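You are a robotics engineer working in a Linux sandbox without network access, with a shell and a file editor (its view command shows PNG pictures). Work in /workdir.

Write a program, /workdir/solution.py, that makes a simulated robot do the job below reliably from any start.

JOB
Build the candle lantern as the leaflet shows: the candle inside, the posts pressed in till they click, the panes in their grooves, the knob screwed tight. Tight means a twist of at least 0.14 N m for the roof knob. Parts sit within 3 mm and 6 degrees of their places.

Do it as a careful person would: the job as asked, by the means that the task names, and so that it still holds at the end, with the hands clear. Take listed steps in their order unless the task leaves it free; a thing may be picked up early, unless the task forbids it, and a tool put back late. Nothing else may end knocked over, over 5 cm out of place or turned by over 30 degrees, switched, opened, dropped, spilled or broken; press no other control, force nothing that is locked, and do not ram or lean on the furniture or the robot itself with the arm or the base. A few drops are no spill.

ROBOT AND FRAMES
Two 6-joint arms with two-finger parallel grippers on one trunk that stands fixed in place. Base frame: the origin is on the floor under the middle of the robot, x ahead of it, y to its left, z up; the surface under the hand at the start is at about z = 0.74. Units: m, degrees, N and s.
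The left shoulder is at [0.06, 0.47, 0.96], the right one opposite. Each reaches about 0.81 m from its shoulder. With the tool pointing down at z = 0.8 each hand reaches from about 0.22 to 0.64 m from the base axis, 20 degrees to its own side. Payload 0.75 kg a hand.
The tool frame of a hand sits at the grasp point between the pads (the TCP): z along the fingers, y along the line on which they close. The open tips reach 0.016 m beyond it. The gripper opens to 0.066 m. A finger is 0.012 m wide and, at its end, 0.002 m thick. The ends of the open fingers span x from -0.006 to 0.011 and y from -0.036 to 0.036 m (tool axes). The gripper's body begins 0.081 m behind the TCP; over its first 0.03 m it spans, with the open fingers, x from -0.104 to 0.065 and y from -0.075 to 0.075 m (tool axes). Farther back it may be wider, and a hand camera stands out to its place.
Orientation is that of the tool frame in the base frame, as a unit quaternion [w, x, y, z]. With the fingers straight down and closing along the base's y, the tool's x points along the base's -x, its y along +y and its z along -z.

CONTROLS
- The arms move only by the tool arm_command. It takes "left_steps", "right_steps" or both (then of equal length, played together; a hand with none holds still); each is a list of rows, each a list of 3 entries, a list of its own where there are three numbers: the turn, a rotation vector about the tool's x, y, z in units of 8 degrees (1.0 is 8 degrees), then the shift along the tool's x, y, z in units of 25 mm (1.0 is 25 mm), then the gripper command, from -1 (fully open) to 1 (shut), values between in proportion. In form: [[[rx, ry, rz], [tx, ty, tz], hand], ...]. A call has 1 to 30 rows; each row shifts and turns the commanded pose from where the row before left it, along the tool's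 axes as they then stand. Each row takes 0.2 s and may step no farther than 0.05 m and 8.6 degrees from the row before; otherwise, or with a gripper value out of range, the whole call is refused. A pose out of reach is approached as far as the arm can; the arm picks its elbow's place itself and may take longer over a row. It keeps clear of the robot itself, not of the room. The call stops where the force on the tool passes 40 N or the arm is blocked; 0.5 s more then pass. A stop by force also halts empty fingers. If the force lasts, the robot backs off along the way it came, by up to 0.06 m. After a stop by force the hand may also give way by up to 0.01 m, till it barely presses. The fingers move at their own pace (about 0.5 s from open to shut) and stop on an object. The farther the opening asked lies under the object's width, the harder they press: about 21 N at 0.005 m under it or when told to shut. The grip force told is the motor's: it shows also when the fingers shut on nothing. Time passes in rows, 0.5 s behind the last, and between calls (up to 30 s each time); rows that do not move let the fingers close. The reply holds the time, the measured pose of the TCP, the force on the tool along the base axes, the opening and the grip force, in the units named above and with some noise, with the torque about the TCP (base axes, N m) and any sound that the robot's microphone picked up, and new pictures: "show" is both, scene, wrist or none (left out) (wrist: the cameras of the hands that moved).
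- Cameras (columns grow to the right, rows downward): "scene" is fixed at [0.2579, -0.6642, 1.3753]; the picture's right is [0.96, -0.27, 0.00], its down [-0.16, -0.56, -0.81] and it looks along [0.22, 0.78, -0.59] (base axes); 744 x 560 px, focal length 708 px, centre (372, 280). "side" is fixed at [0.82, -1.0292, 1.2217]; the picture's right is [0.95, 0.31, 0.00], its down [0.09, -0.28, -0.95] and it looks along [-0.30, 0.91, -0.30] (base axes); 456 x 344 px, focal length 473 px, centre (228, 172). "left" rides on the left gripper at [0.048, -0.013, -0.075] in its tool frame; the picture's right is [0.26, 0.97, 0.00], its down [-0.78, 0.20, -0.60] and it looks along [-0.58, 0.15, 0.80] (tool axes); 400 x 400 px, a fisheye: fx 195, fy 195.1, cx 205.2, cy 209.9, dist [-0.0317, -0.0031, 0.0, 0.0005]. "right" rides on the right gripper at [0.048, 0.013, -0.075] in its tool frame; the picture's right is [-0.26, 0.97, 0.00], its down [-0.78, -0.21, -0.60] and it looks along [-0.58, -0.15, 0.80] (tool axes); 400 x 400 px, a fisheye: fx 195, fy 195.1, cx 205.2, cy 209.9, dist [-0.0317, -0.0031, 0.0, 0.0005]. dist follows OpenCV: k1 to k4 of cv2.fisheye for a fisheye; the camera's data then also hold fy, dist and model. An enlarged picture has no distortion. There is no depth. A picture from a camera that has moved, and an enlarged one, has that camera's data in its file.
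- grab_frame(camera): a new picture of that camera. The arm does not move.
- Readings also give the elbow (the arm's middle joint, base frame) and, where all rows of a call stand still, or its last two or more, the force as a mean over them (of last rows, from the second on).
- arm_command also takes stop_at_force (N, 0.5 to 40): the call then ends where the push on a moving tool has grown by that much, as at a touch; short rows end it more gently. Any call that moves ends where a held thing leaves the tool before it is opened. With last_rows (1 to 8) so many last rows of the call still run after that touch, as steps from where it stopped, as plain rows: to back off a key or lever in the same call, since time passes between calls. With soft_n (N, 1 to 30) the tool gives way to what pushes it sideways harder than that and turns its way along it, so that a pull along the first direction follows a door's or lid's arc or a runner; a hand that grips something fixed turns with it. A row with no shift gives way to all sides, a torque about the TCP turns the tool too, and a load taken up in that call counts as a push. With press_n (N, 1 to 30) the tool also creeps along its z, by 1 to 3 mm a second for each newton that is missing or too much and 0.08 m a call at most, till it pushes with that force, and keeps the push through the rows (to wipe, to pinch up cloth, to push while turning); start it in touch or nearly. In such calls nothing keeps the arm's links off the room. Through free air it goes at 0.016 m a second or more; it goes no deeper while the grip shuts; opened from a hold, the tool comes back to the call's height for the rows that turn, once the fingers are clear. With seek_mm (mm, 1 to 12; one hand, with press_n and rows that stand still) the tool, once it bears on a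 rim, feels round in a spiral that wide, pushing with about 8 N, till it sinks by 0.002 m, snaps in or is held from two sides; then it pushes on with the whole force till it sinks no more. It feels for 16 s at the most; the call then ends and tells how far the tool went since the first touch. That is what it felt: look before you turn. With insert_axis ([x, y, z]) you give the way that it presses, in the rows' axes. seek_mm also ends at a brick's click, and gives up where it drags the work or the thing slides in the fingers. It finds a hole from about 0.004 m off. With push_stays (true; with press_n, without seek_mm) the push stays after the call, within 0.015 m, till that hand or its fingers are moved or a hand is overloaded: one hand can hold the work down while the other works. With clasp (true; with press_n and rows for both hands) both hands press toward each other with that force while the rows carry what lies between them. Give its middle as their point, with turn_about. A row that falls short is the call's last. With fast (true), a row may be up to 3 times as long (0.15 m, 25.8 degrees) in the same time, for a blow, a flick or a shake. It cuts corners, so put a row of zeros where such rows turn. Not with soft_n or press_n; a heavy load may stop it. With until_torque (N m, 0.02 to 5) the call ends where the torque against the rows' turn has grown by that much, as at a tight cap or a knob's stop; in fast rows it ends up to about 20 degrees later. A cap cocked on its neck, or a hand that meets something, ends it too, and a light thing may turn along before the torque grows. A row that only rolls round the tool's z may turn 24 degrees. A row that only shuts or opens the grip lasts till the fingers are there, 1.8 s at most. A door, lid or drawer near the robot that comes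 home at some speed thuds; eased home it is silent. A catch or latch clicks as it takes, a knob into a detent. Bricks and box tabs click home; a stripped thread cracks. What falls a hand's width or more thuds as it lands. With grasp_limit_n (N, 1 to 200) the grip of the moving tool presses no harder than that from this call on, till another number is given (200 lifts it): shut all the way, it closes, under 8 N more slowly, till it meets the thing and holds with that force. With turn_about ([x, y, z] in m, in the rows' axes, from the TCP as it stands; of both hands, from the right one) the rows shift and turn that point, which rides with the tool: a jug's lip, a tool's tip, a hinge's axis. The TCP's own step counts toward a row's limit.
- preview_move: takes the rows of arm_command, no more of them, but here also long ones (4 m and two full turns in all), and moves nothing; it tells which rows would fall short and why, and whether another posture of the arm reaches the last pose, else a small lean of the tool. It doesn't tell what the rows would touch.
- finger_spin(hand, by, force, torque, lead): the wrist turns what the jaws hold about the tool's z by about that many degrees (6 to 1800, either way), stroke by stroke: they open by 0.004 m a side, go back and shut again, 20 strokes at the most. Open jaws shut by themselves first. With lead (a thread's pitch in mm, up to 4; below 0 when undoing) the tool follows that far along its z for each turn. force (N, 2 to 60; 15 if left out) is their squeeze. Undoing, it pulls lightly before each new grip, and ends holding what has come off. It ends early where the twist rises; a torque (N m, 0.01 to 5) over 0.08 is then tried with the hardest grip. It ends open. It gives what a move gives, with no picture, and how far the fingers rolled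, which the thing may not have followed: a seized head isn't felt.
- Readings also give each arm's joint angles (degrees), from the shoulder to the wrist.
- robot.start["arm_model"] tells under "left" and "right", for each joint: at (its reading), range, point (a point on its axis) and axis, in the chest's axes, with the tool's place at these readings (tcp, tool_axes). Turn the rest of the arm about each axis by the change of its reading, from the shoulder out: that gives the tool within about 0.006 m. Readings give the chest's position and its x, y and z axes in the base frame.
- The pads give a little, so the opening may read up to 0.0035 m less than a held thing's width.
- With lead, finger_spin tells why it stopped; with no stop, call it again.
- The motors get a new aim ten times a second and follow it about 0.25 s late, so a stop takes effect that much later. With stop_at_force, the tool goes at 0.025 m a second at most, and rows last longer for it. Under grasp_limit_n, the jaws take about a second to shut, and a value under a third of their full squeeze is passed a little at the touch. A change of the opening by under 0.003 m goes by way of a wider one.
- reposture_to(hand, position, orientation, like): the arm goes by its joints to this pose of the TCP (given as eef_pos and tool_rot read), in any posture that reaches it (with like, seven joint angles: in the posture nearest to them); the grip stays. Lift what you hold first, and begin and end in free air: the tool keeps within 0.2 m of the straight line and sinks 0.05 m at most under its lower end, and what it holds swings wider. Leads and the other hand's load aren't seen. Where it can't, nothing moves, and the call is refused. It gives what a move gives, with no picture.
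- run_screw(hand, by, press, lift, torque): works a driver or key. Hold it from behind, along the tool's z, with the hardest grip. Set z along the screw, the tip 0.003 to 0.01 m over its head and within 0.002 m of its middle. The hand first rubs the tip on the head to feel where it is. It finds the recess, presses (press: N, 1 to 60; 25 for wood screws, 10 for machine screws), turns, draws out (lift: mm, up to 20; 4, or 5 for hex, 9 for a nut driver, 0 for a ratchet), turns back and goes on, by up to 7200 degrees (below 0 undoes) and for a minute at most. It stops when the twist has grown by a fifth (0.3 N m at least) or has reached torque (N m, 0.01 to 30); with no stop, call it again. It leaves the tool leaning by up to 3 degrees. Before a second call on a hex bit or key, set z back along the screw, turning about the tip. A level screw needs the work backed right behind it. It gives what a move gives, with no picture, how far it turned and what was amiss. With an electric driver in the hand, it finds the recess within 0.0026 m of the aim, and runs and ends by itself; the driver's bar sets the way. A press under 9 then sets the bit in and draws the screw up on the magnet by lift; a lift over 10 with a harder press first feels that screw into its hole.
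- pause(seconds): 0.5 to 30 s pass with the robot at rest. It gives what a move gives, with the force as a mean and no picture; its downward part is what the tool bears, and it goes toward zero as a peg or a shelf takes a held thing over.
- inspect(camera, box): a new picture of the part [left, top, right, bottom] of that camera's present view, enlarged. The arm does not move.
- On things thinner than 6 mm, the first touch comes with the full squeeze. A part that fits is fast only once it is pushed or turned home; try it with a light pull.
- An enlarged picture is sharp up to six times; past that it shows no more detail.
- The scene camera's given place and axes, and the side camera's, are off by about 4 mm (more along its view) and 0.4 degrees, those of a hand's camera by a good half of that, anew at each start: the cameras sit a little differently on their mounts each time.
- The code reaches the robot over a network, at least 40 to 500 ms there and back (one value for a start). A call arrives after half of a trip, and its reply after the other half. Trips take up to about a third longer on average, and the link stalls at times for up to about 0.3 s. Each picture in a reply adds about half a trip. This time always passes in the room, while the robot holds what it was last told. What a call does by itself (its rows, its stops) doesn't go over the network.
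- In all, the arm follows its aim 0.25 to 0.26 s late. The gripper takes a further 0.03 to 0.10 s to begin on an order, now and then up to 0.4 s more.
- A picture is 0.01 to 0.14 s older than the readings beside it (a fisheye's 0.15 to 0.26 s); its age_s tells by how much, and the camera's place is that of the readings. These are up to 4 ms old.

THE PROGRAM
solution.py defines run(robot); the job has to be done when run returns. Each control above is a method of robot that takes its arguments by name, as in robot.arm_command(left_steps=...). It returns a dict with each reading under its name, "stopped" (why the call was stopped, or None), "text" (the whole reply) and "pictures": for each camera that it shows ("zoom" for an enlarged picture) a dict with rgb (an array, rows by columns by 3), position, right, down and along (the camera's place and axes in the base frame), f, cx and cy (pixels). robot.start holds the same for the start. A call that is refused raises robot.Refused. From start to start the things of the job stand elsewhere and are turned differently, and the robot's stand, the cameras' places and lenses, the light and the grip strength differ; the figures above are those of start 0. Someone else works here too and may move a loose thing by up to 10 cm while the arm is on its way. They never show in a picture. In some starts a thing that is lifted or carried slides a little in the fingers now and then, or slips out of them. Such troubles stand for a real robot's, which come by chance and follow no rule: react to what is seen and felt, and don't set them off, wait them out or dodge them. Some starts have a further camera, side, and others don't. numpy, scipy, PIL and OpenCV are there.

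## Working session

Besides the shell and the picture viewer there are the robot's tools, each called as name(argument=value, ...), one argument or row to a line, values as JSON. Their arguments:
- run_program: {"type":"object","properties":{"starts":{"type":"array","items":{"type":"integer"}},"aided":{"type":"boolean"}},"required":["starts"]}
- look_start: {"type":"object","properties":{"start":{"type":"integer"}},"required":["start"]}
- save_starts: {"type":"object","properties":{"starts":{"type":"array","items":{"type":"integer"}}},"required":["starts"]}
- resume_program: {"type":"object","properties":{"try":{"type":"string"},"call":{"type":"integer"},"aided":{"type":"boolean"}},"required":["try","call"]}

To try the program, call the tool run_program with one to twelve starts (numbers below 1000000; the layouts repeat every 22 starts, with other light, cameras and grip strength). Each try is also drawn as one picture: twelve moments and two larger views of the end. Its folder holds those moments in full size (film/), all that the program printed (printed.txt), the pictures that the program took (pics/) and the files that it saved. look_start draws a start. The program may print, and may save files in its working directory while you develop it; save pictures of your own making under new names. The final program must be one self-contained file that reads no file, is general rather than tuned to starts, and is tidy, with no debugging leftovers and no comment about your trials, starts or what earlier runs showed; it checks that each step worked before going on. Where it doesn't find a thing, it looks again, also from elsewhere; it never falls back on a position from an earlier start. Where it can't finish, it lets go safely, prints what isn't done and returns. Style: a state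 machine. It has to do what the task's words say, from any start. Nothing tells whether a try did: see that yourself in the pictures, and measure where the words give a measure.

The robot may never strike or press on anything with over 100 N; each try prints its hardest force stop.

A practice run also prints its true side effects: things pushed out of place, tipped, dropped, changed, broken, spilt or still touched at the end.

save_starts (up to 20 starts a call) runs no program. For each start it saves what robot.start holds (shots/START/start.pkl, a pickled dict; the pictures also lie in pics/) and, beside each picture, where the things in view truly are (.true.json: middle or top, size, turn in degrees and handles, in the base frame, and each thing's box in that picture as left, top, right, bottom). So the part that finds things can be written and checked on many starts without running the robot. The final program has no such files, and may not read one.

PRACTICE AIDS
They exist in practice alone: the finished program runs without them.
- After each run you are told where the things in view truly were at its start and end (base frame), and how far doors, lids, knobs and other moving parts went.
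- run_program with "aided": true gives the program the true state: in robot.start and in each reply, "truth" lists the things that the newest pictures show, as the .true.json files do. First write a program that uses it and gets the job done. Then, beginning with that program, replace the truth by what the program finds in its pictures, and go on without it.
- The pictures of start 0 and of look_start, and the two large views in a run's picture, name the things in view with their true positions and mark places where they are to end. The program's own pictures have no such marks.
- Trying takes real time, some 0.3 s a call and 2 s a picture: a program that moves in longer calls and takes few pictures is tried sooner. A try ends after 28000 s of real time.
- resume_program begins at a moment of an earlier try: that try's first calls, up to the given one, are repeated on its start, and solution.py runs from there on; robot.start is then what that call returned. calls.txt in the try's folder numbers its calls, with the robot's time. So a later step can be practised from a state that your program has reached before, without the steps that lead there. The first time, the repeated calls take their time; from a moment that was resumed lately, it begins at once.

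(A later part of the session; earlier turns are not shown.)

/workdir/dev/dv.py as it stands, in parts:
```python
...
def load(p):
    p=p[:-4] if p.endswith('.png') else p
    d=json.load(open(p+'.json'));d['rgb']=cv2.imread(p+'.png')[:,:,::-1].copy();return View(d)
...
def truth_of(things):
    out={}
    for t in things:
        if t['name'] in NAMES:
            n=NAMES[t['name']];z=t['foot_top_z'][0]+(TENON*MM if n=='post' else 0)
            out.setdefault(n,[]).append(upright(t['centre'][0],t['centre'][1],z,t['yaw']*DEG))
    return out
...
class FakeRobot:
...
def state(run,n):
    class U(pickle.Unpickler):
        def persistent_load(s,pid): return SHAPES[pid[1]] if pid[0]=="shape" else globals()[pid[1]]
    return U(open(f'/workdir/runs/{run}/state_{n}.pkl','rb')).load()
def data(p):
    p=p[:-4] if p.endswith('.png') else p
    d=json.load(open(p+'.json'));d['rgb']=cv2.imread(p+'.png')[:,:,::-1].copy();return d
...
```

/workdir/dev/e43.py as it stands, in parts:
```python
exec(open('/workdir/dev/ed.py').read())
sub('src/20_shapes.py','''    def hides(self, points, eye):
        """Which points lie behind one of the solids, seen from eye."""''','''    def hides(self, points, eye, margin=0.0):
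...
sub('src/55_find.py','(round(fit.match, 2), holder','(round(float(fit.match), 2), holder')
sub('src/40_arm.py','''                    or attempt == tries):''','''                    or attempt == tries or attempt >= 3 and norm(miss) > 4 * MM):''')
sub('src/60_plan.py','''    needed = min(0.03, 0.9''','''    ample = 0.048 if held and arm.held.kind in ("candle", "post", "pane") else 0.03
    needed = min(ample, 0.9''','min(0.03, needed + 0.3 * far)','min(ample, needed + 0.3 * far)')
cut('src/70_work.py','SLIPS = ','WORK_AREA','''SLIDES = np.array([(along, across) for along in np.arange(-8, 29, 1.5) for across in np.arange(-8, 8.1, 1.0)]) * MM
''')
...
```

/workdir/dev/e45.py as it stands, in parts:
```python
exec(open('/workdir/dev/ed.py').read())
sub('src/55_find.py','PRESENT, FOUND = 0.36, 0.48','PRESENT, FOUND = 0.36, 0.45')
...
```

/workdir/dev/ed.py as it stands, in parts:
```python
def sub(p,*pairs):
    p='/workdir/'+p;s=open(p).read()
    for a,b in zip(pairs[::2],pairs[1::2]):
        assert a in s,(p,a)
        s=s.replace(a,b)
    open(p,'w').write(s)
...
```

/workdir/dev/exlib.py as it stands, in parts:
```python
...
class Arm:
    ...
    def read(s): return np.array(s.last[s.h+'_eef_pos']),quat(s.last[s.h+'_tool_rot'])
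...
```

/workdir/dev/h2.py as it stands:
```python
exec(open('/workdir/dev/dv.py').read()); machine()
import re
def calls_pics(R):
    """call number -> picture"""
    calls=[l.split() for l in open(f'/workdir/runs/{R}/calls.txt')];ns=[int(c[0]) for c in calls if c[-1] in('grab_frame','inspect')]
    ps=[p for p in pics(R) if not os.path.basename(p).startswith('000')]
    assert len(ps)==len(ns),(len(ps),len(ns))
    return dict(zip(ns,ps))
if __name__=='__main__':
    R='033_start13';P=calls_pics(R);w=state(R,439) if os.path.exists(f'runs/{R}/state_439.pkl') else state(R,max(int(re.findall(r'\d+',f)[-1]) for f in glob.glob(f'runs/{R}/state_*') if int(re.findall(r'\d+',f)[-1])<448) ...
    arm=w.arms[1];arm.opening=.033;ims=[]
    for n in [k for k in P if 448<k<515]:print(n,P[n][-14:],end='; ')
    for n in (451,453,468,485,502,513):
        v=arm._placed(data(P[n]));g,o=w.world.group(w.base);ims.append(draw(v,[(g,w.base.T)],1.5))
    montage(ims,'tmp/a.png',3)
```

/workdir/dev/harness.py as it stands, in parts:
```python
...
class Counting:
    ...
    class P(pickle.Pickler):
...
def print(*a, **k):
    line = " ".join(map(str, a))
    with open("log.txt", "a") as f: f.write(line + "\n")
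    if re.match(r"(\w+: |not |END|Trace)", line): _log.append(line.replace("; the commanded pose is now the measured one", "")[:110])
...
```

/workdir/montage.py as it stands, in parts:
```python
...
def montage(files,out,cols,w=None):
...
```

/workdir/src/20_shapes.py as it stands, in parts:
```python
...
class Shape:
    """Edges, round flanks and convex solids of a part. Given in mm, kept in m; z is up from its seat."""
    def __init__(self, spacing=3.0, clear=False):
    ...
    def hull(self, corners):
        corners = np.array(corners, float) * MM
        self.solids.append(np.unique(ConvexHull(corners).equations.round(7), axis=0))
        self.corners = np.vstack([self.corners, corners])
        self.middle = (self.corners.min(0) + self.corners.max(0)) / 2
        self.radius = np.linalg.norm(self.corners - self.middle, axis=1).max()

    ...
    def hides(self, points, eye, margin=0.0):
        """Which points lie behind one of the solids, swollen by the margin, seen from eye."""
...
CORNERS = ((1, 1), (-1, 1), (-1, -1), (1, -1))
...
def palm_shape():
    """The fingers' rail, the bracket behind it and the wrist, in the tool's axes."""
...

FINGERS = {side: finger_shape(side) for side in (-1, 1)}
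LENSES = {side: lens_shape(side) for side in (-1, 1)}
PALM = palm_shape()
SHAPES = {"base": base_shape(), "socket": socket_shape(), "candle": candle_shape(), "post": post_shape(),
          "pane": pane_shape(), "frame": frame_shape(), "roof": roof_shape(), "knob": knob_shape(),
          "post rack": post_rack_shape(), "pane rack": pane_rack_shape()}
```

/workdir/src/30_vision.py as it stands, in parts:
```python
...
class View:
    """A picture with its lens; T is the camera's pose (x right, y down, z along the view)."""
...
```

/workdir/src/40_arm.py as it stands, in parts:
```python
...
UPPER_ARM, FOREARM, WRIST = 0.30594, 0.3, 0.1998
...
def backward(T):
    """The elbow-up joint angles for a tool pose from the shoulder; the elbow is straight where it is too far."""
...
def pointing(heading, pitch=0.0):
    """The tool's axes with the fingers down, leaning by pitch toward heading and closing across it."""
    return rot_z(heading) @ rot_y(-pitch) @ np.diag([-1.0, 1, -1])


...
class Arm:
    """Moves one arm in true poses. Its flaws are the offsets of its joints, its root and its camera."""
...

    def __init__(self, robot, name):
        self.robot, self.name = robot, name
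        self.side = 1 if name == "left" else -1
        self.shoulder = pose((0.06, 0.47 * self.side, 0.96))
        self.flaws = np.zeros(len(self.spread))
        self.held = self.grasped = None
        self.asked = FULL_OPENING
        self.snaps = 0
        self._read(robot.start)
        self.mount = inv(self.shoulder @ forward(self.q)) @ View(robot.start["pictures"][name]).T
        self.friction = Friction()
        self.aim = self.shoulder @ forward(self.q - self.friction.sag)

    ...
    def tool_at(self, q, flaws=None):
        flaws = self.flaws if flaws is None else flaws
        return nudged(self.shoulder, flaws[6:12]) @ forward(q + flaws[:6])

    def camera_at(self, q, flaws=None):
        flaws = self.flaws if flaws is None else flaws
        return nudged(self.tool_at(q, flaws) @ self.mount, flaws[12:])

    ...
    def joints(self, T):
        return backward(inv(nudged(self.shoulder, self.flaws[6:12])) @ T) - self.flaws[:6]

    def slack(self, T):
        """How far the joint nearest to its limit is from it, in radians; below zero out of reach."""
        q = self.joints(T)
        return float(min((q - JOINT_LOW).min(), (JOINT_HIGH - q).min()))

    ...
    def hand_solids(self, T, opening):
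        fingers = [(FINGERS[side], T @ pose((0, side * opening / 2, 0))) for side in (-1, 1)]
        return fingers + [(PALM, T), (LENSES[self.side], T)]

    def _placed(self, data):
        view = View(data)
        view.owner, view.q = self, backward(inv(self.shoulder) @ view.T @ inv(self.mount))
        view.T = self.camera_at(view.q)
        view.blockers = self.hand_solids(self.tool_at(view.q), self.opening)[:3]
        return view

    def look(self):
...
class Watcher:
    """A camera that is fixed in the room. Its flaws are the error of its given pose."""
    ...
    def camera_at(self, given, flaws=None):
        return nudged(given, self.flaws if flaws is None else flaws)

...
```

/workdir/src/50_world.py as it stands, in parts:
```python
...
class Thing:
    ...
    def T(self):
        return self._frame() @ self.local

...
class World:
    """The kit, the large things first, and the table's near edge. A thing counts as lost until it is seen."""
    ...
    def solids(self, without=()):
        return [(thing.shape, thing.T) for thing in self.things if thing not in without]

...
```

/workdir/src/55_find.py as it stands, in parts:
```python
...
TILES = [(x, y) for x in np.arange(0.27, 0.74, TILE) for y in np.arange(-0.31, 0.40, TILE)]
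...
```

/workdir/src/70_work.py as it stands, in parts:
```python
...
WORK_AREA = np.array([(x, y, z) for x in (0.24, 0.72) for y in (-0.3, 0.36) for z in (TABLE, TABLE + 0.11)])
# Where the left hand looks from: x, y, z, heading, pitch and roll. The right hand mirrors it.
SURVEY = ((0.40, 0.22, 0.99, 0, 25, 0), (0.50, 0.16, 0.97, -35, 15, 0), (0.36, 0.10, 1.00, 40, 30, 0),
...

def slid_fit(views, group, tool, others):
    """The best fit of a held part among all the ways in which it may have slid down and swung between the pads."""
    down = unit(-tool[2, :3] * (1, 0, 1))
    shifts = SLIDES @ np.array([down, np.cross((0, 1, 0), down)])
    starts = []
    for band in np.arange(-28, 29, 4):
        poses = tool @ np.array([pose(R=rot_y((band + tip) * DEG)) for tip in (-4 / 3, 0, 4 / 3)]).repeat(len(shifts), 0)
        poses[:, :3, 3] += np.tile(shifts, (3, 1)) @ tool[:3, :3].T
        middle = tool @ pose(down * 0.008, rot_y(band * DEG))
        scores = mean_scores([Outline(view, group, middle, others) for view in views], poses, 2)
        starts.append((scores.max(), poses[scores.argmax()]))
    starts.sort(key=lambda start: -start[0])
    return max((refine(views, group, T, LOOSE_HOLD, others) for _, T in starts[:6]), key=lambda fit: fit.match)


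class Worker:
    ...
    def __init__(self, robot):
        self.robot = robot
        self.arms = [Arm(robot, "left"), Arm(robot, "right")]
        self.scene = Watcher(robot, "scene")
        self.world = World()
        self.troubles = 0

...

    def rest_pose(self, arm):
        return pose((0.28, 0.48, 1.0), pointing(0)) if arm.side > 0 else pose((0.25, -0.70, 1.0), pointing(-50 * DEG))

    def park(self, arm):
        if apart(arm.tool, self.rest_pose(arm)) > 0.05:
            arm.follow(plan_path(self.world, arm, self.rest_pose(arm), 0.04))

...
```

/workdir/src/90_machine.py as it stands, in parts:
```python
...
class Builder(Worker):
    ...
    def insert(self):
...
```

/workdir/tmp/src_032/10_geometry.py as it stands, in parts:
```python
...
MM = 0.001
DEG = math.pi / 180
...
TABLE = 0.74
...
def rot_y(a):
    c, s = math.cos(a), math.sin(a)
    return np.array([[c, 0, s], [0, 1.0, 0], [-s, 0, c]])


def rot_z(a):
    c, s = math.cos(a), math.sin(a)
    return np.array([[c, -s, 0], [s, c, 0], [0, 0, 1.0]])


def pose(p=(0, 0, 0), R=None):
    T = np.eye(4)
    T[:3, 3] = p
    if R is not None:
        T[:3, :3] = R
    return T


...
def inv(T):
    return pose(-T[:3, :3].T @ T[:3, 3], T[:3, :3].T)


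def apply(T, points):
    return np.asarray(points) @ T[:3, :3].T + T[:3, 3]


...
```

```bash
cd /workdir && sed -n 225,301p runs/034_start24/log.txt | cut -c1-260; ls runs/034_start24/film | head -20
```

```text
  lower 0.0 push None: [-0.18 -0.03  1.65] [0.04 0.09 0.03] [-2.2  2.5 -1.7] 1.7
  lower 0.0 push 5: [-0.16  1.21  0.02] [ 0.26  0.08 -0.11] [-2.2  3.5  8.2] 1.7
-- release #271 t=586.4
  track base 0.82 0.56 856 [-0.31  0.36  0.25] [-0.02 -0.04 -0.07]
  seated 0.97 122 [-0.2   0.49  0.76] [-0.08  0.3  -0.1 ] match 0.67
== state 275 decide t=591.7 cpu=52
-- fetch #276 t=591.7
  plan pane seat 0.97 left [561.0 214.6 832.0] yaw 0.0 lean [0. 0.] -> [419.1 68.3 850.0] yaw 0.0 lean [0. 0.]
  track pane rack 0.91 0.55 180 [0.39 0.53 0.31] [-0.01  0.    0.03]
  other base 0.56 353
  other post rack 0.8 33
  pinch pane miss [-0.6  0.5 -0.3] opening 2.2
  hold 0.89 0.69 79 [ 0.85 -0.53 -0.23] [0.49 0.43 0.05] 2.2
-- carry #283 t=606.7
-- align #284 t=611.6
  track base 0.84 0.47 1313 [ 0.19 -0.86  0.21] [-0.12  0.08 -0.22]
  hold 0.86 0.58 164 [ 0.16  0.23 -0.16] [-0.08 -0.16  0.09] 2.2
  track base 0.83 0.51 1206 [ 0.03 -0.28  0.07] [-0.16  0.09  0.19]
  hold 0.92 0.65 168 [-0.11  0.61 -0.53] [-0.22 -0.18  0.01] 2.2
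  aligned 0.57 [-0.32 -0.22  1.15] off [  0.18  -0.34 106.85] [-0.02  0.01  0.13]
-- insert #296 t=627.2
  lower 91.0 push None: [ 0.27  0.55 89.67] [ 0.14 -0.15 -0.06] [-3.1  4.6 -4.5] 2.2
  track base 0.8 0.52 1032 [-0.02  0.11  0.02] [-0.14  0.01  0.05]
  hold 0.94 0.65 165 [-0.22  0.42 -0.8 ] [-0.13 -0.36  0.08] 2.2
  entered [-0.13  0.77 89.94] [ 0.23  0.03 -0.19]
  lower 51.0 push None: [-0.93 -0.37 51.39] [ 0.08  0.04 -0.18] [-0.4  0.5 -1.3] 2.2
  lower 2.0 push None: [-0.25  0.32  1.88] [ 0.02  0.14 -0.19] [ 5.1 -5.9 -1.4] 2.2
  lower 0.0 push None: [-0.24  0.57  1.59] [ 0.18  0.13 -0.19] [-2.   2.3 -2.2] 2.2
  lower 0.0 push 5: [-0.29  0.03 -0.02] [ 0.02  0.14 -0.12] [ 2.9 -1.1  8.5] 2.2
-- release #303 t=640.7
  track base 0.9 0.55 554 [-0.06  0.48  0.07] [-0.06 -0.02  0.02]
  seated 0.96 88 [0.14 0.36 0.02] [-0.19  0.46  0.13] match 0.59
== state 307 decide t=646.0 cpu=53
-- fetch #308 t=646.0
  plan pane seat 0.83 left [598.1 228.1 832.0] yaw -71.1 lean [ 3.2 -9.4] -> [332.1 59.9 850.0] yaw -84.2 lean [ 1.  -9.9]
  track pane rack 0.9 0.57 261 [-0.29 -0.22  0.18] [ 0.    0.01 -0.14]
  other base 0.51 331
  pinch pane miss [0.4 0.6 0.6] opening 2.3
  hold 0.72 0.47 129 [-0.36  0.29 -1.15] [0.5  1.13 0.02] 2.3
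   slid? 0.96 0.5 [ 3.54 -0.36 14.22] [-0.08  0.24 -0.06]
-- carry #316 t=662.3
-- align #317 t=669.6
  track base 0.8 0.53 1704 [-0.45 -0.73  0.77] [-0.24 -0.03  0.01]
  hold 0.84 0.44 290 [-0.34  0.04  0.16] [-0.24 -0.23  0.15] 2.3
  track base 0.8 0.54 1655 [0.32 0.08 0.68] [-0.26 -0.04  0.04]
  hold 0.82 0.47 292 [-0.2  -0.15  0.17] [-0.21 -0.36  0.19] 2.3
  aligned 0.42 [ 0.19  0.1  -0.04] off [ -0.08   0.2  108.04] [-0.03  0.11  0.09]
-- insert #327 t=682.0
  lower 91.0 push None: [-0.49 -0.02 90.81] [-0.03  0.12 -0.11] [ 3.7 -4.  -0.8] 2.3
  track base 0.78 0.56 1586 [-0.07  0.15  0.64] [-0.19 -0.08  0.01]
  hold 0.84 0.47 280 [-0.29 -0.18  0.36] [-0.12 -0.17  0.15] 2.3
  entered [-0.2   0.02 90.65] [ 0.07 -0.07 -0.1 ]
  lower 51.0 push None: [-0.65  0.08 49.96] [ 0.29 -0.06 -0.04] [ 3.  -4.8 -0.8] 2.3
  lower 2.0 push None: [-0.65  0.52  2.97] [ 0.12  0.23 -0.11] [ 2.5 -4.4 -0.1] 2.3
  lower 0.0 push None: [-0.94  0.22  2.26] [ 0.05  0.33 -0.02] [ 1.  -1.3  2.2] 2.3
  lower 0.0 push 5: [-0.96  0.02  2.06] [ 0.05  0.33 -0.02] [-3.9  4.7 11.7] 2.3
-- release #334 t=695.5
  track base 0.87 0.62 864 [-0.16 -0.28  0.3 ] [-0.11 -0.02 -0.05]
  seated 1.0 104 [ 0.54  0.23 -0.21] [-0.32  0.28  0.01] match 0.63
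== state 338 decide t=700.7 cpu=54
-- fetch #339 t=700.7
  plan pane seat 0.53 left [638.8 233.5 831.9] yaw -71.2 lean [  6.3 -18.6] -> [379.5 108.3 849.9] yaw 5.9 lean [19.5  2. ]
  track pane rack 0.99 0.67 223 [1.   1.21 0.46] [ 0.01  0.02 -0.1 ]
  other base 0.59 219
  pinch pane miss [-0.1  0.5 -1.3] opening 2.1
  hold 0.95 0.54 155 [0.26 0.09 0.06] [-0.26 -0.12  0.15] 2.1
-- carry #348 t=718.9
   #350 arm_command: heard: thud | stopped in row 9 (left hand): the held thing left the tool; the commanded pose is now the measured one
carry: the left arm stopped in row 9 (left hand): the held thing left the tool; the commanded pose is now the measured one
== state 350 recover t=726.5 cpu=55
  !!TRUTH pane d=55 dz=-154 tilt=0 at [0.42, 0.068, 0.814]
  review base 0.51 4895 [-0.05  0.49  0.23] [-0.12 -0.02  0.06]
  review frame 0.7 1675 [ 0.03  0.04 -0.14] [ 0.01 -0.02  0.01]
  review roof 0.64 1768 [ 0.1  -0.03 -0.09] [-0.02  0.01  0.1 ]
  review post rack 0.66 315 [-0.52  1.37 -0.14] [0.02 0.02 0.61]
  review pane rack 0.58 1585 [-0.08 -0.47 -0.14] [ 0.01 -0.03  0.1 ]
  review knob 0.56 688 [ 0.26 -0.02 -0.16] [-0. -0.  0.]
00_0s.png
01_72s.png
02_134s.png
03_230s.png
04_330s.png
05_471s.png
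06_682s.png
07_774s.png
08_847s.png
09_934s.png
10_983s.png
11_1046s.png
```

```bash
cd /workdir && cat > tmp/q.py <<'E'
__name__='x';exec(open('/workdir/dev/h2.py').read())
R='034_start24';P=calls_pics(R)
ks=[k for k in P if 338<k<372];print([(k,P[k][-13:]) for k in ks])
ims=[cv2.resize(cv2.imread(P[k]),None,fx=1,fy=1) for k in ks[:9]]
montage(ims,'tmp/a.png',3)
E
python3 tmp/q.py; sed -n 345,356p runs/034_start24/calls.txt | cut -c1-200; cat montage.py
```

```text
[(339, '376_scene.png'), (341, '/378_left.png'), (348, '/385_left.png'), (351, '388_scene.png'), (356, '393_scene.png'), (357, '/394_zoom.png'), (359, '/396_left.png'), (361, '/398_left.png'), (363, '/400_left.png'), (366, '403_right.png'), (368, '405_right.png'), (370, '407_right.png'), (371, '408_scene.png')]
345 714.6 s arm_command
346 716.2 s arm_command
347 718.9 s arm_command
348 719.2 s grab_frame
349 723.9 s arm_command
350 726.5 s arm_command
351 726.8 s grab_frame
352 728.4 s arm_command
353 730.0 s arm_command
354 732.6 s arm_command
355 736.8 s arm_command
356 737.1 s grab_frame
import sys,cv2,numpy as np
def montage(files,out,cols,w=None):
    ims=[cv2.imread(f) if isinstance(f,str) else f for f in files]
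    if w: ims=[cv2.resize(i,(w,int(i.shape[0]*w/i.shape[1])),interpolation=cv2.INTER_AREA) for i in ims]
    H=max(i.shape[0] for i in ims);W=max(i.shape[1] for i in ims)
    rows=(len(ims)+cols-1)//cols
    M=np.zeros((rows*H,cols*W,3),np.uint8)
    for k,i in enumerate(ims):
        M[k//cols*H:k//cols*H+i.shape[0],k%cols*W:k%cols*W+i.shape[1]]=i
    cv2.imwrite(out,M)
if __name__=='__main__':
    montage(sys.argv[4:],sys.argv[1],int(sys.argv[2]),int(sys.argv[3]) or None)
```

```bash
cd /workdir && python3 - <<'E'
import cv2,sys
sys.path.insert(0,'.')
from montage import montage
R='runs/034_start24/pics/'
montage([cv2.resize(cv2.imread(R+f),(560,560)) if 'left' in f else cv2.imread(R+f) for f in ('385_left.png','388_scene.png','394_zoom.png','398_left.png')],'tmp/a.png',2)
E
```

```text
(no output)
```

View /workdir/tmp/a.png

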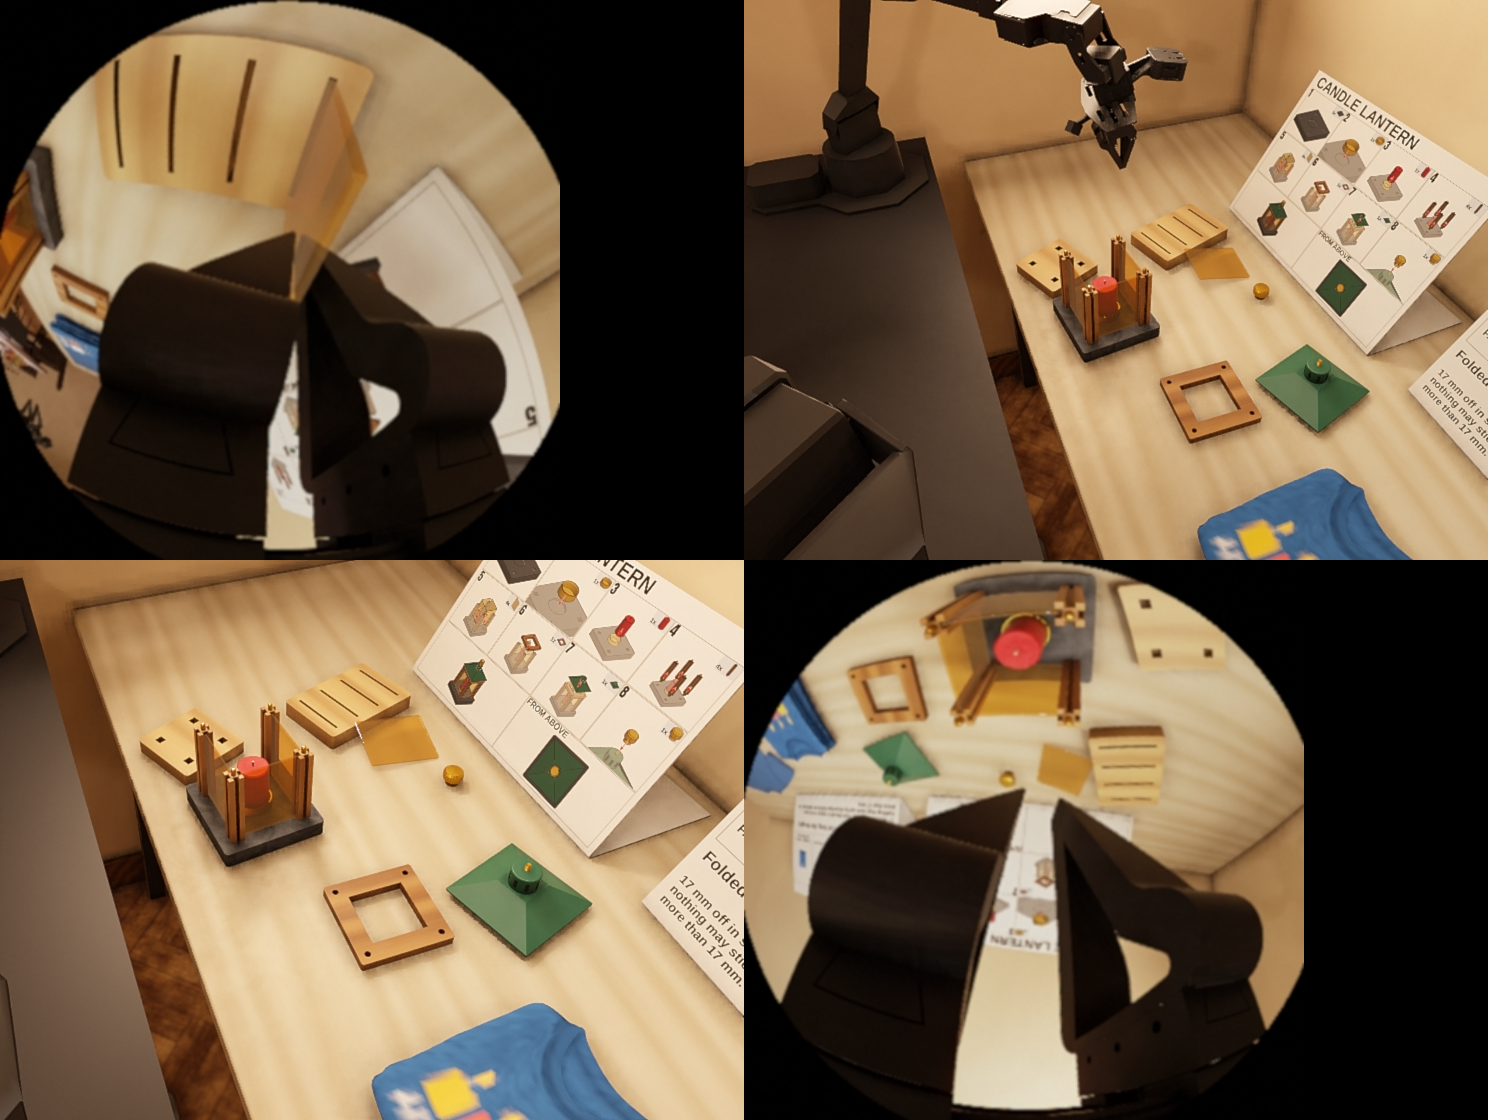

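```bash
cd /workdir && cat > dev/s3.py <<'E'
import glob,re,sys
for f in sorted(glob.glob('/workdir/runs/*/log.txt')):
    run=f.split('/')[-2]
    if len(sys.argv)>1 and not run.startswith(tuple(sys.argv[1:])): continue
    kind=None;st=None;out=[];last=None;n=0;pitch=''
    for l in open(f):
        m=re.match(r'-- (\w+) #(\d+)',l)
        if m: st=m[1]
        m=re.match(r'  plan (\w+)',l)
        if m: kind=m[1];n+=1
        m=re.match(r'  hold ([\d.]+) ([\d.]+) \d+ \[(.*?)\] \[(.*?)\]',l)
        if m: last=(float(m[1]),float(m[2]))
        m=re.match(r'   slid\? ([\d.]+) ([\d.]+) \[(.*?)\] \[(.*?)\]',l)
        if m and last and float(m[1])>max(.6,last[0]+.08) and float(m[2])>last[1]:
            d=[float(x) for x in m[3].split()];a=[float(x) for x in m[4].split()]
            out.append(f"{n}:{kind}/{st} {d[2]:.0f},{d[0]:.0f}mm {a[1]:.0f}d")
        if re.match(r'\w+: .*(left the)',l): out.append(f"{n}:{kind}/{st} OUT")
    if n>3: print(run,n,'; '.join(out))
E
python3 dev/s3.py
```

```text
031_start15 6 3:knob/drag OUT
031_start16 4 1:socket/drag OUT; 1:socket/drag OUT; 1:socket/drag OUT; 1:socket/drag OUT
031_start3 4 
031_start6 4 1:socket/drag OUT; 1:socket/drag OUT; 2:socket/align -2,1mm -6d
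031_start7 5 1:socket/carry OUT
032_start15 15 
032_start16 13 6:post/align -1,-2mm -0d
032_start3 15 
032_start4 15 9:pane/align -1,1mm 0d; 10:pane/align -0,-0mm -1d; 10:pane/insert -3,1mm 0d; 14:knob/screw OUT
032_start5 13 
032_start6 14 
032_start7 10 4:post/align -1,-2mm 1d; 8:pane/align 2,1mm -4d; 10:pane/align -7,-4mm 5d
032_start8 16 8:pane/align 3,3mm -3d; 10:pane/fetch 7,-1mm 1d; 14:knob/fetch OUT
033_start10 16 11:pane/align -0,1mm 0d; 13:frame/align 6,1mm 2d
033_start12 14 8:pane/align 6,2mm -0d; 12:roof/align 7,3mm 0d
033_start13 14 
033_start4 15 10:pane/align 1,-2mm -1d; 12:roof/fetch OUT
033_start6 15 3:candle/align 21,6mm 5d; 8:pane/align 1,4mm -3d
033_start7 33 9:pane/align 2,4mm 5d; 9:pane/align 2,3mm -4d; 9:pane/align 2,1mm -5d; 11:pane/align 0,1mm 1d; 11:pane/align 1,-1mm -1d; 19:knob/fetch OUT
033_start9 14 
034_start24 10 4:post/fetch 13,-5mm 10d; 9:pane/fetch 14,4mm 0d; 10:pane/carry OUT
034_start33 15 4:post/align -1,-2mm 4d; 8:pane/align -2,1mm -0d
034_start36 16 2:socket/carry OUT; 9:pane/align -1,3mm -0d; 12:pane/align 2,4mm -4d
034_start38 18 1:socket/carry OUT; 9:pane/align 1,-0mm -3d; 9:pane/align 0,5mm -1d; 9:pane/align -2,-3mm -5d; 14:frame/fetch OUT
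034_start39 14 8:pane/align 1,2mm -1d
034_start40 13 2:candle/align 6,2mm -5d; 7:pane/align 20,4mm -0d; 7:pane/align 7,1mm 0d; 8:pane/align 1,1mm -0d; 9:pane/align -2,7mm -4d; 10:pane/fetch -3,1mm 1d
034_start51 16 1:socket/fetch OUT; 9:pane/align 5,3mm -4d
034_start63 8 5:post/align -3,1mm 0d; 6:post/align -6,1mm -0d; 7:post/align -5,1mm 0d; 8:pane/align 1,2mm 0d; 8:pane/insert -6,-3mm 5d; 8:pane/align -0,-1mm 10d; 8:pane/align -1,-2mm 9d; 8:pane/align 3,-1mm 10d
```

```bash
cd /workdir && python3 - <<'E'
import cv2,sys
sys.path.insert(0,'.')
from montage import montage
montage(['runs/034_start63/pics/000_scene.png','shots/10/pics/'+[f for f in __import__('os').listdir('shots/10/pics') if f.endswith('scene.png')][0],'runs/034_start63/pics/000_side.png','runs/033_start10/pics/005_scene.png'],'tmp/a.png',2,700)
E
ls runs/033_start10/pics | head -14
```

```text
000_left.json
000_left.png
000_right.json
000_right.png
000_scene.json
000_scene.png
000_side.json
000_side.png
005_scene.json
005_scene.png
006_zoom.json
006_zoom.png
009_right.json
009_right.png
```

View /workdir/tmp/a.png

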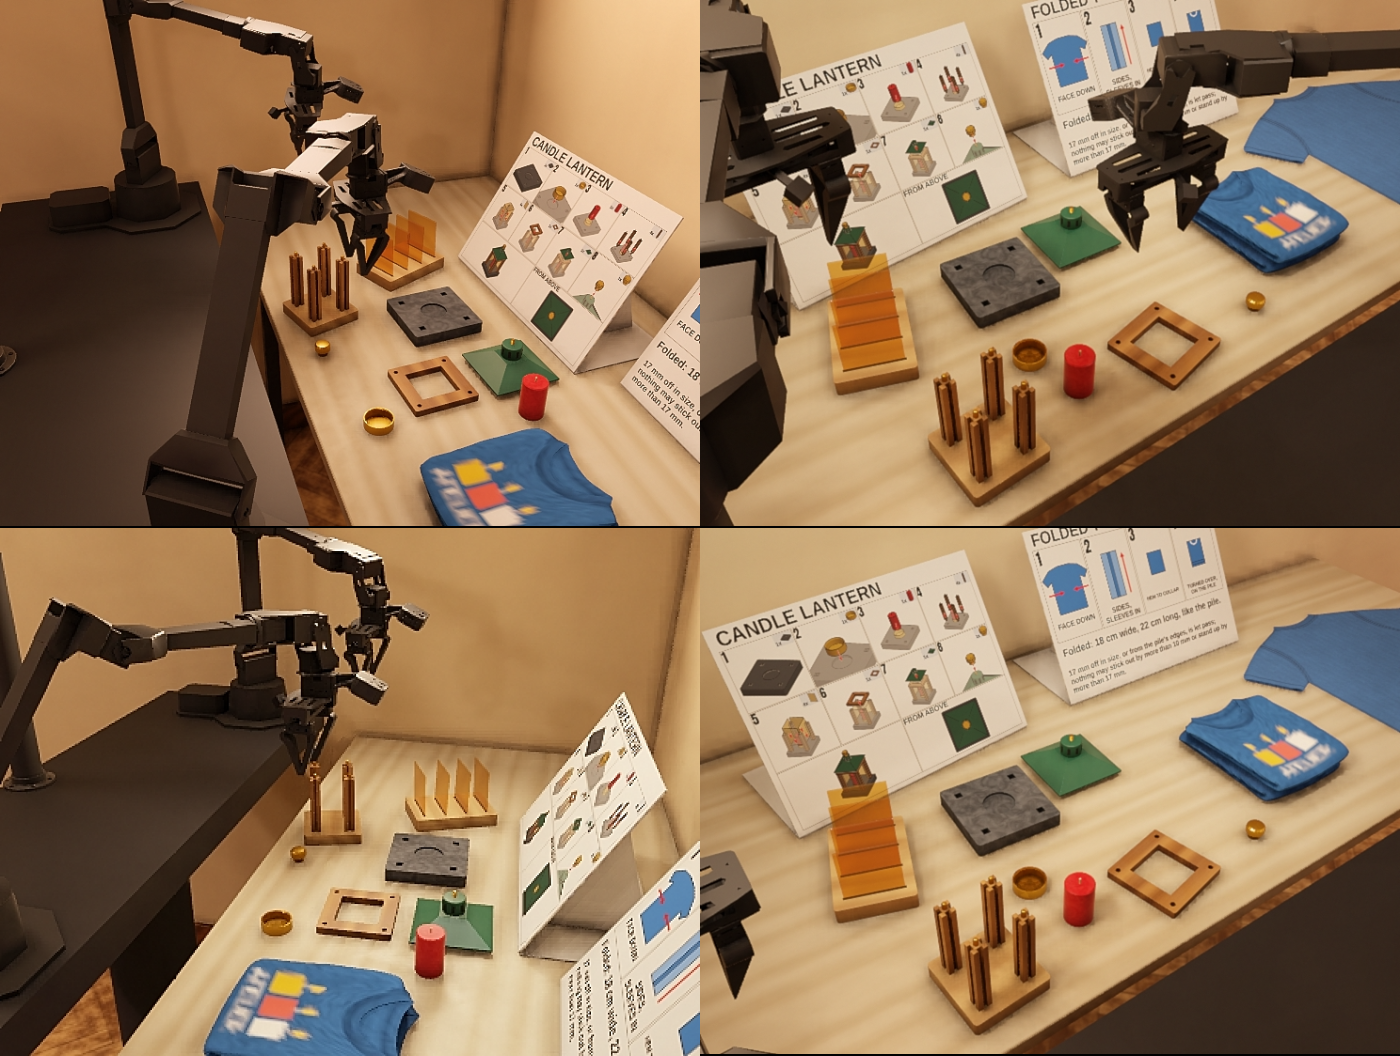

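```bash
cd /workdir && cat > tmp/q.py <<'E'
exec(open('/workdir/dev/dv.py').read())
import re
def link_shape(length):
    s=Shape(); s.hull([(x,y,z) for x in (-40,length*1000+40) for y in (-35,35) for z in (-35,35)]); return s
UP_L,FO_L=link_shape(UPPER_ARM),link_shape(FOREARM)
def body(arm,T):
    q=arm.joints(T);upper=arm.shoulder@pose(R=rot_z(q[0])@rot_y(q[1]))
    return [(UP_L,upper),(FO_L,upper@pose((UPPER_ARM,0,0),rot_y(q[2])))]+arm.hand_solids(T,.066)
G_=np.array([(x,y,.76) for x in np.arange(.28,.68,.03) for y in np.arange(-.27,.34,.03)])
def hid(arm,T,eye):
    h=np.zeros(len(G_),bool)
    for s,w in body(arm,T):
        b=inv(w);h|=s.hides(apply(b,G_),apply(b,eye),0.015)
    return h.mean()
rows={}
for f in glob.glob('shots/*/pics/*scene.json')+glob.glob('runs/*/pics/000_scene.json'):
    d=json.load(open(f)); m=re.findall(r'(?:shots/|start)(\d+)',f)
    if m: rows[int(m[0])]=np.array(d['position'])
rob=FakeRobot(0);L,Rr=Arm(rob,'left'),Arm(rob,'right')
CR=[pose((0.25,-0.70,1.0),pointing(-50*DEG)),pose((0.11,-0.76,1.0),pointing(-80*DEG)),pose((0.33,-0.47,1.0),pointing(0)),pose((0.5,-0.55,1.0),pointing(0)),pose((0.28,-0.25,1.0),pointing(45*DEG))]
CL=[pose((0.28,0.48,1.0),pointing(0)),pose((0.45,0.48,1.0),pointing(0)),pose((0.24,0.48,1.0),pointing(0)),pose((0.2,0.25,1.0),pointing(-60*DEG))]
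print([round(Rr.slack(T)/DEG) for T in CR],[round(L.slack(T)/DEG) for T in CL])
rng=np.random.default_rng(0)
for s in sorted(rows):
    e=rows[s];r=[hid(Rr,T,e) for T in CR];l=[hid(L,T,e) for T in CL]
    if r[0]>0 or l[0]>0: print(s,e,np.round(r,2),np.round(l,2))
print()
for e in [(x,y,z) for x in (-0.3,-0.1,0.1,0.3) for y in (-1.1,-0.85,0.45) for z in (1.4,1.7)]:
    e=np.array(e);r=[hid(Rr,T,e) for T in CR];l=[hid(L,T,e) for T in CL]
    if r[0]>0 or l[0]>0: print(e,np.round(r,2),np.round(l,2))
E
python3 tmp/q.py
```

```text
[45, 45, 43, 37, 45] [35, 42, 29, 42]
17 [ 0.215  -0.6974  1.3854] [0.04 0.   1.   1.   0.38] [0. 0. 0. 0.]
23 [-0.3004 -0.7439  2.123 ] [0.04 0.04 0.11 0.02 0.35] [0. 0. 0. 0.]
41 [ 0.2005 -0.6753  1.3464] [0.29 0.   0.99 0.99 0.41] [0. 0. 0. 0.]
51 [ 0.1476 -0.6432  1.4165] [0.09 0.   1.   0.94 0.53] [0. 0. 0. 0.]
63 [ 0.0592 -0.9719  1.4854] [0.98 0.19 0.76 0.65 0.33] [0. 0. 0. 0.]

[-0.3 -1.1  1.4] [0.5  0.67 0.55 0.58 0.5 ] [0. 0. 0. 0.]
[-0.3 -1.1  1.7] [0.89 0.96 0.83 0.5  0.6 ] [0. 0. 0. 0.]
[-0.3  -0.85  1.4 ] [0.53 0.64 0.71 0.46 0.52] [0. 0. 0. 0.]
[-0.3  -0.85  1.7 ] [0.64 0.68 0.72 0.29 0.5 ] [0. 0. 0. 0.]
[-0.3   0.45  1.4 ] [0. 0. 0. 0. 0.] [0.02 0.   0.09 0.3 ]
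[-0.1 -1.1  1.4] [0.46 0.99 0.36 0.46 0.3 ] [0. 0. 0. 0.]
[-0.1 -1.1  1.7] [0.79 0.39 0.83 0.69 0.47] [0. 0. 0. 0.]
[-0.1  -0.85  1.4 ] [0.8  1.   0.63 0.69 0.56] [0. 0. 0. 0.]
[-0.1  -0.85  1.7 ] [0.45 0.3  0.66 0.45 0.64] [0. 0. 0. 0.]
[-0.1   0.45  1.4 ] [0. 0. 0. 0. 0.] [0.24 0.   0.16 0.72]
[ 0.1 -1.1  1.4] [0.97 0.21 0.5  0.07 0.15] [0. 0. 0. 0.]
[ 0.1 -1.1  1.7] [0.27 0.   0.86 0.79 0.33] [0. 0. 0. 0.]
[ 0.1  -0.85  1.4 ] [1.   0.13 0.79 0.66 0.37] [0. 0. 0. 0.]
[ 0.1  -0.85  1.7 ] [0.04 0.   0.57 0.48 0.46] [0. 0. 0. 0.]
[0.1  0.45 1.4 ] [0. 0. 0. 0. 0.] [0.04 0.14 0.03 0.63]
[ 0.3 -1.1  1.4] [0.3  0.   0.55 0.34 0.09] [0. 0. 0. 0.]
[ 0.3 -1.1  1.7] [0.01 0.   0.56 0.73 0.2 ] [0. 0. 0. 0.]
[ 0.3  -0.85  1.4 ] [0.05 0.   0.85 0.81 0.18] [0. 0. 0. 0.]
[0.3  0.45 1.4 ] [0. 0. 0. 0. 0.] [0.01 0.03 0.   0.03]
```

```bash
cd /workdir && cp -r src tmp/src_034 && cat > tmp/e.py <<'E'
exec(open('/workdir/dev/ed.py').read())
sub('src/20_shapes.py','''FINGERS = {''','''def link_shape(length):
    s = Shape()
    s.hull([(x, 45 * sy, 45 * sz) for x in (-50, length + 50) for sy, sz in CORNERS])
    return s


FINGERS = {''','''PALM = palm_shape()
''','''PALM = palm_shape()
LINK = link_shape(300)
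''')
sub('src/40_arm.py','''    def _placed(self, data):
        view = View(data)
        view.owner, view.q = self, backward(''','''    def solids(self, q):
        """The upper arm, the forearm and the hand at those joint angles."""
        upper = self.shoulder @ pose(R=rot_z(q[0]) @ rot_y(q[1]))
        return [(LINK, upper), (LINK, upper @ pose((UPPER_ARM, 0, 0), rot_y(q[2]))),
                *self.hand_solids(self.tool_at(q), self.opening)]

    def _placed(self, data):
        view = View(data)
        view.owner, view.q = self, backward(''',
'''    def __init__(self, robot, name):
        self.robot, self.name = robot, name
        self.flaws = np.zeros(6)
''','''    def __init__(self, robot, name, arms):
        self.robot, self.name, self.arms = robot, name, arms
        self.flaws = np.zeros(6)
''','''        view.T = self.camera_at(view.q)
        return view
''','''        view.T = self.camera_at(view.q)
        view.blockers = [body for arm in self.arms for body in arm.solids(arm.q)]
        return view
''')
sub('src/70_work.py','''# Where the left hand looks from''','''# Where each hand may wait: x, y and heading.
RESTS = {"left": ((0.28, 0.48, 0), (0.45, 0.48, 0)), "right": ((0.25, -0.70, -50), (0.11, -0.76, -80), (0.50, -0.55, 0))}
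# Where the left hand looks from''',
'''def slid_fit(''','''def rest_pose(arm, eye):
    """The place to wait in which the arm hides the least of the table from that eye."""
    def hidden(T):
        tiles = np.array([(x, y, TABLE) for x, y in TILES])
        return np.any([shape.hides(apply(inv(where), tiles), apply(inv(where), eye))
                       for shape, where in arm.solids(arm.joints(T))], axis=0).sum() // 4
    return min((pose((x, y, 1.0), pointing(heading * DEG)) for x, y, heading in RESTS[arm.name]), key=hidden)


def slid_fit(''',
'''        self.scene = Watcher(robot, "scene")
''','''        self.scene = Watcher(robot, "scene", self.arms)
        self.rests = {arm: rest_pose(arm, View(robot.start["pictures"]["scene"]).T[:3, 3]) for arm in self.arms}
''','''    def rest_pose(self, arm):
        return pose((0.28, 0.48, 1.0), pointing(0)) if arm.side > 0 else pose((0.25, -0.70, 1.0), pointing(-50 * DEG))

''','','self.rest_pose(arm)','self.rests[arm]')
E
python3 tmp/e.py; cat > dev/c1.py <<'E'
"""offline survey on a run's pictures"""
__name__='x';exec(open('/workdir/dev/h2.py').read())
import time
def survey_data(R):
    n=min(int(re.findall(r'\d+',f)[-1]) for f in glob.glob(f'/workdir/runs/{R}/state_*'));w=state(R,n);P=calls_pics(R)
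    ps=[P[k] for k in P if k<=n];old=[a.flaws.copy() for a in w.arms]
    for a in w.arms: a.flaws[:]=0;a.opening=.066
    w.scene.flaws[:]=0;w.scene.arms=[];w.world=World()
    scene=[w.scene._placed(data(p)) for p in ps if 'zoom' in p]
    first=w.scene._placed(data(f'/workdir/runs/{R}/pics/000_scene.png'))
    hands=[w.arms['right' in p]._placed(data(p)) for p in ps if 'left' in p or 'right' in p]
    return w,first,scene,hands,old
def true_start(R):
    L=[]
    for f in glob.glob(f'/workdir/runs/{R}/pics/000*.true.json'): L+=json.load(open(f))['things']
    return truth_of(L)
U_=np.r_[[DEG]*6,[MM]*3,[DEG]*3,[MM]*3,[DEG]*3]
E
ls runs/034_start63/pics/*.true.json | head -3; cat runs/034_start63/printed.txt | head; ls runs/034_start63
```

```text
recover: not found: base, post rack
align: the base is not where it was
align: the base is not where it was
not done: pane, pane, pane, pane, frame, roof, knob
END filled 6 calls 556 t 1184.4 cpu 290
calls.txt
film
film.png
log.txt
pics
printed.txt
solution.py
state_109.pkl
state_126.pkl
state_148.pkl
state_186.pkl
state_207.pkl
state_230.pkl
state_259.pkl
state_286.pkl
state_322.pkl
state_347.pkl
state_446.pkl
state_458.pkl
state_46.pkl
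state_473.pkl
state_487.pkl
state_501.pkl
state_519.pkl
state_66.pkl
state_87.pkl
v001.jpg
v002.jpg
v003.jpg
v004.jpg
v005.jpg
v006.jpg
v007.jpg
v008.jpg
v009.jpgls: cannot access 'runs/034_start63/pics/*.true.json': No such file or directory
```

save_starts(
  starts=[63,41,51,36,38],
)

```text
shots/63: start.pkl, pics/000_scene.true.json, pics/000_right.true.json, pics/000_left.true.json, pics/000_side.true.json
shots/41: start.pkl, pics/000_scene.true.json, pics/000_right.true.json, pics/000_left.true.json, pics/000_side.true.json
shots/51: start.pkl, pics/000_scene.true.json, pics/000_right.true.json, pics/000_left.true.json, pics/000_side.true.json
shots/36: start.pkl, pics/000_scene.true.json, pics/000_right.true.json, pics/000_left.true.json, pics/000_side.true.json
shots/38: start.pkl, pics/000_scene.true.json, pics/000_right.true.json, pics/000_left.true.json, pics/000_side.true.json
```

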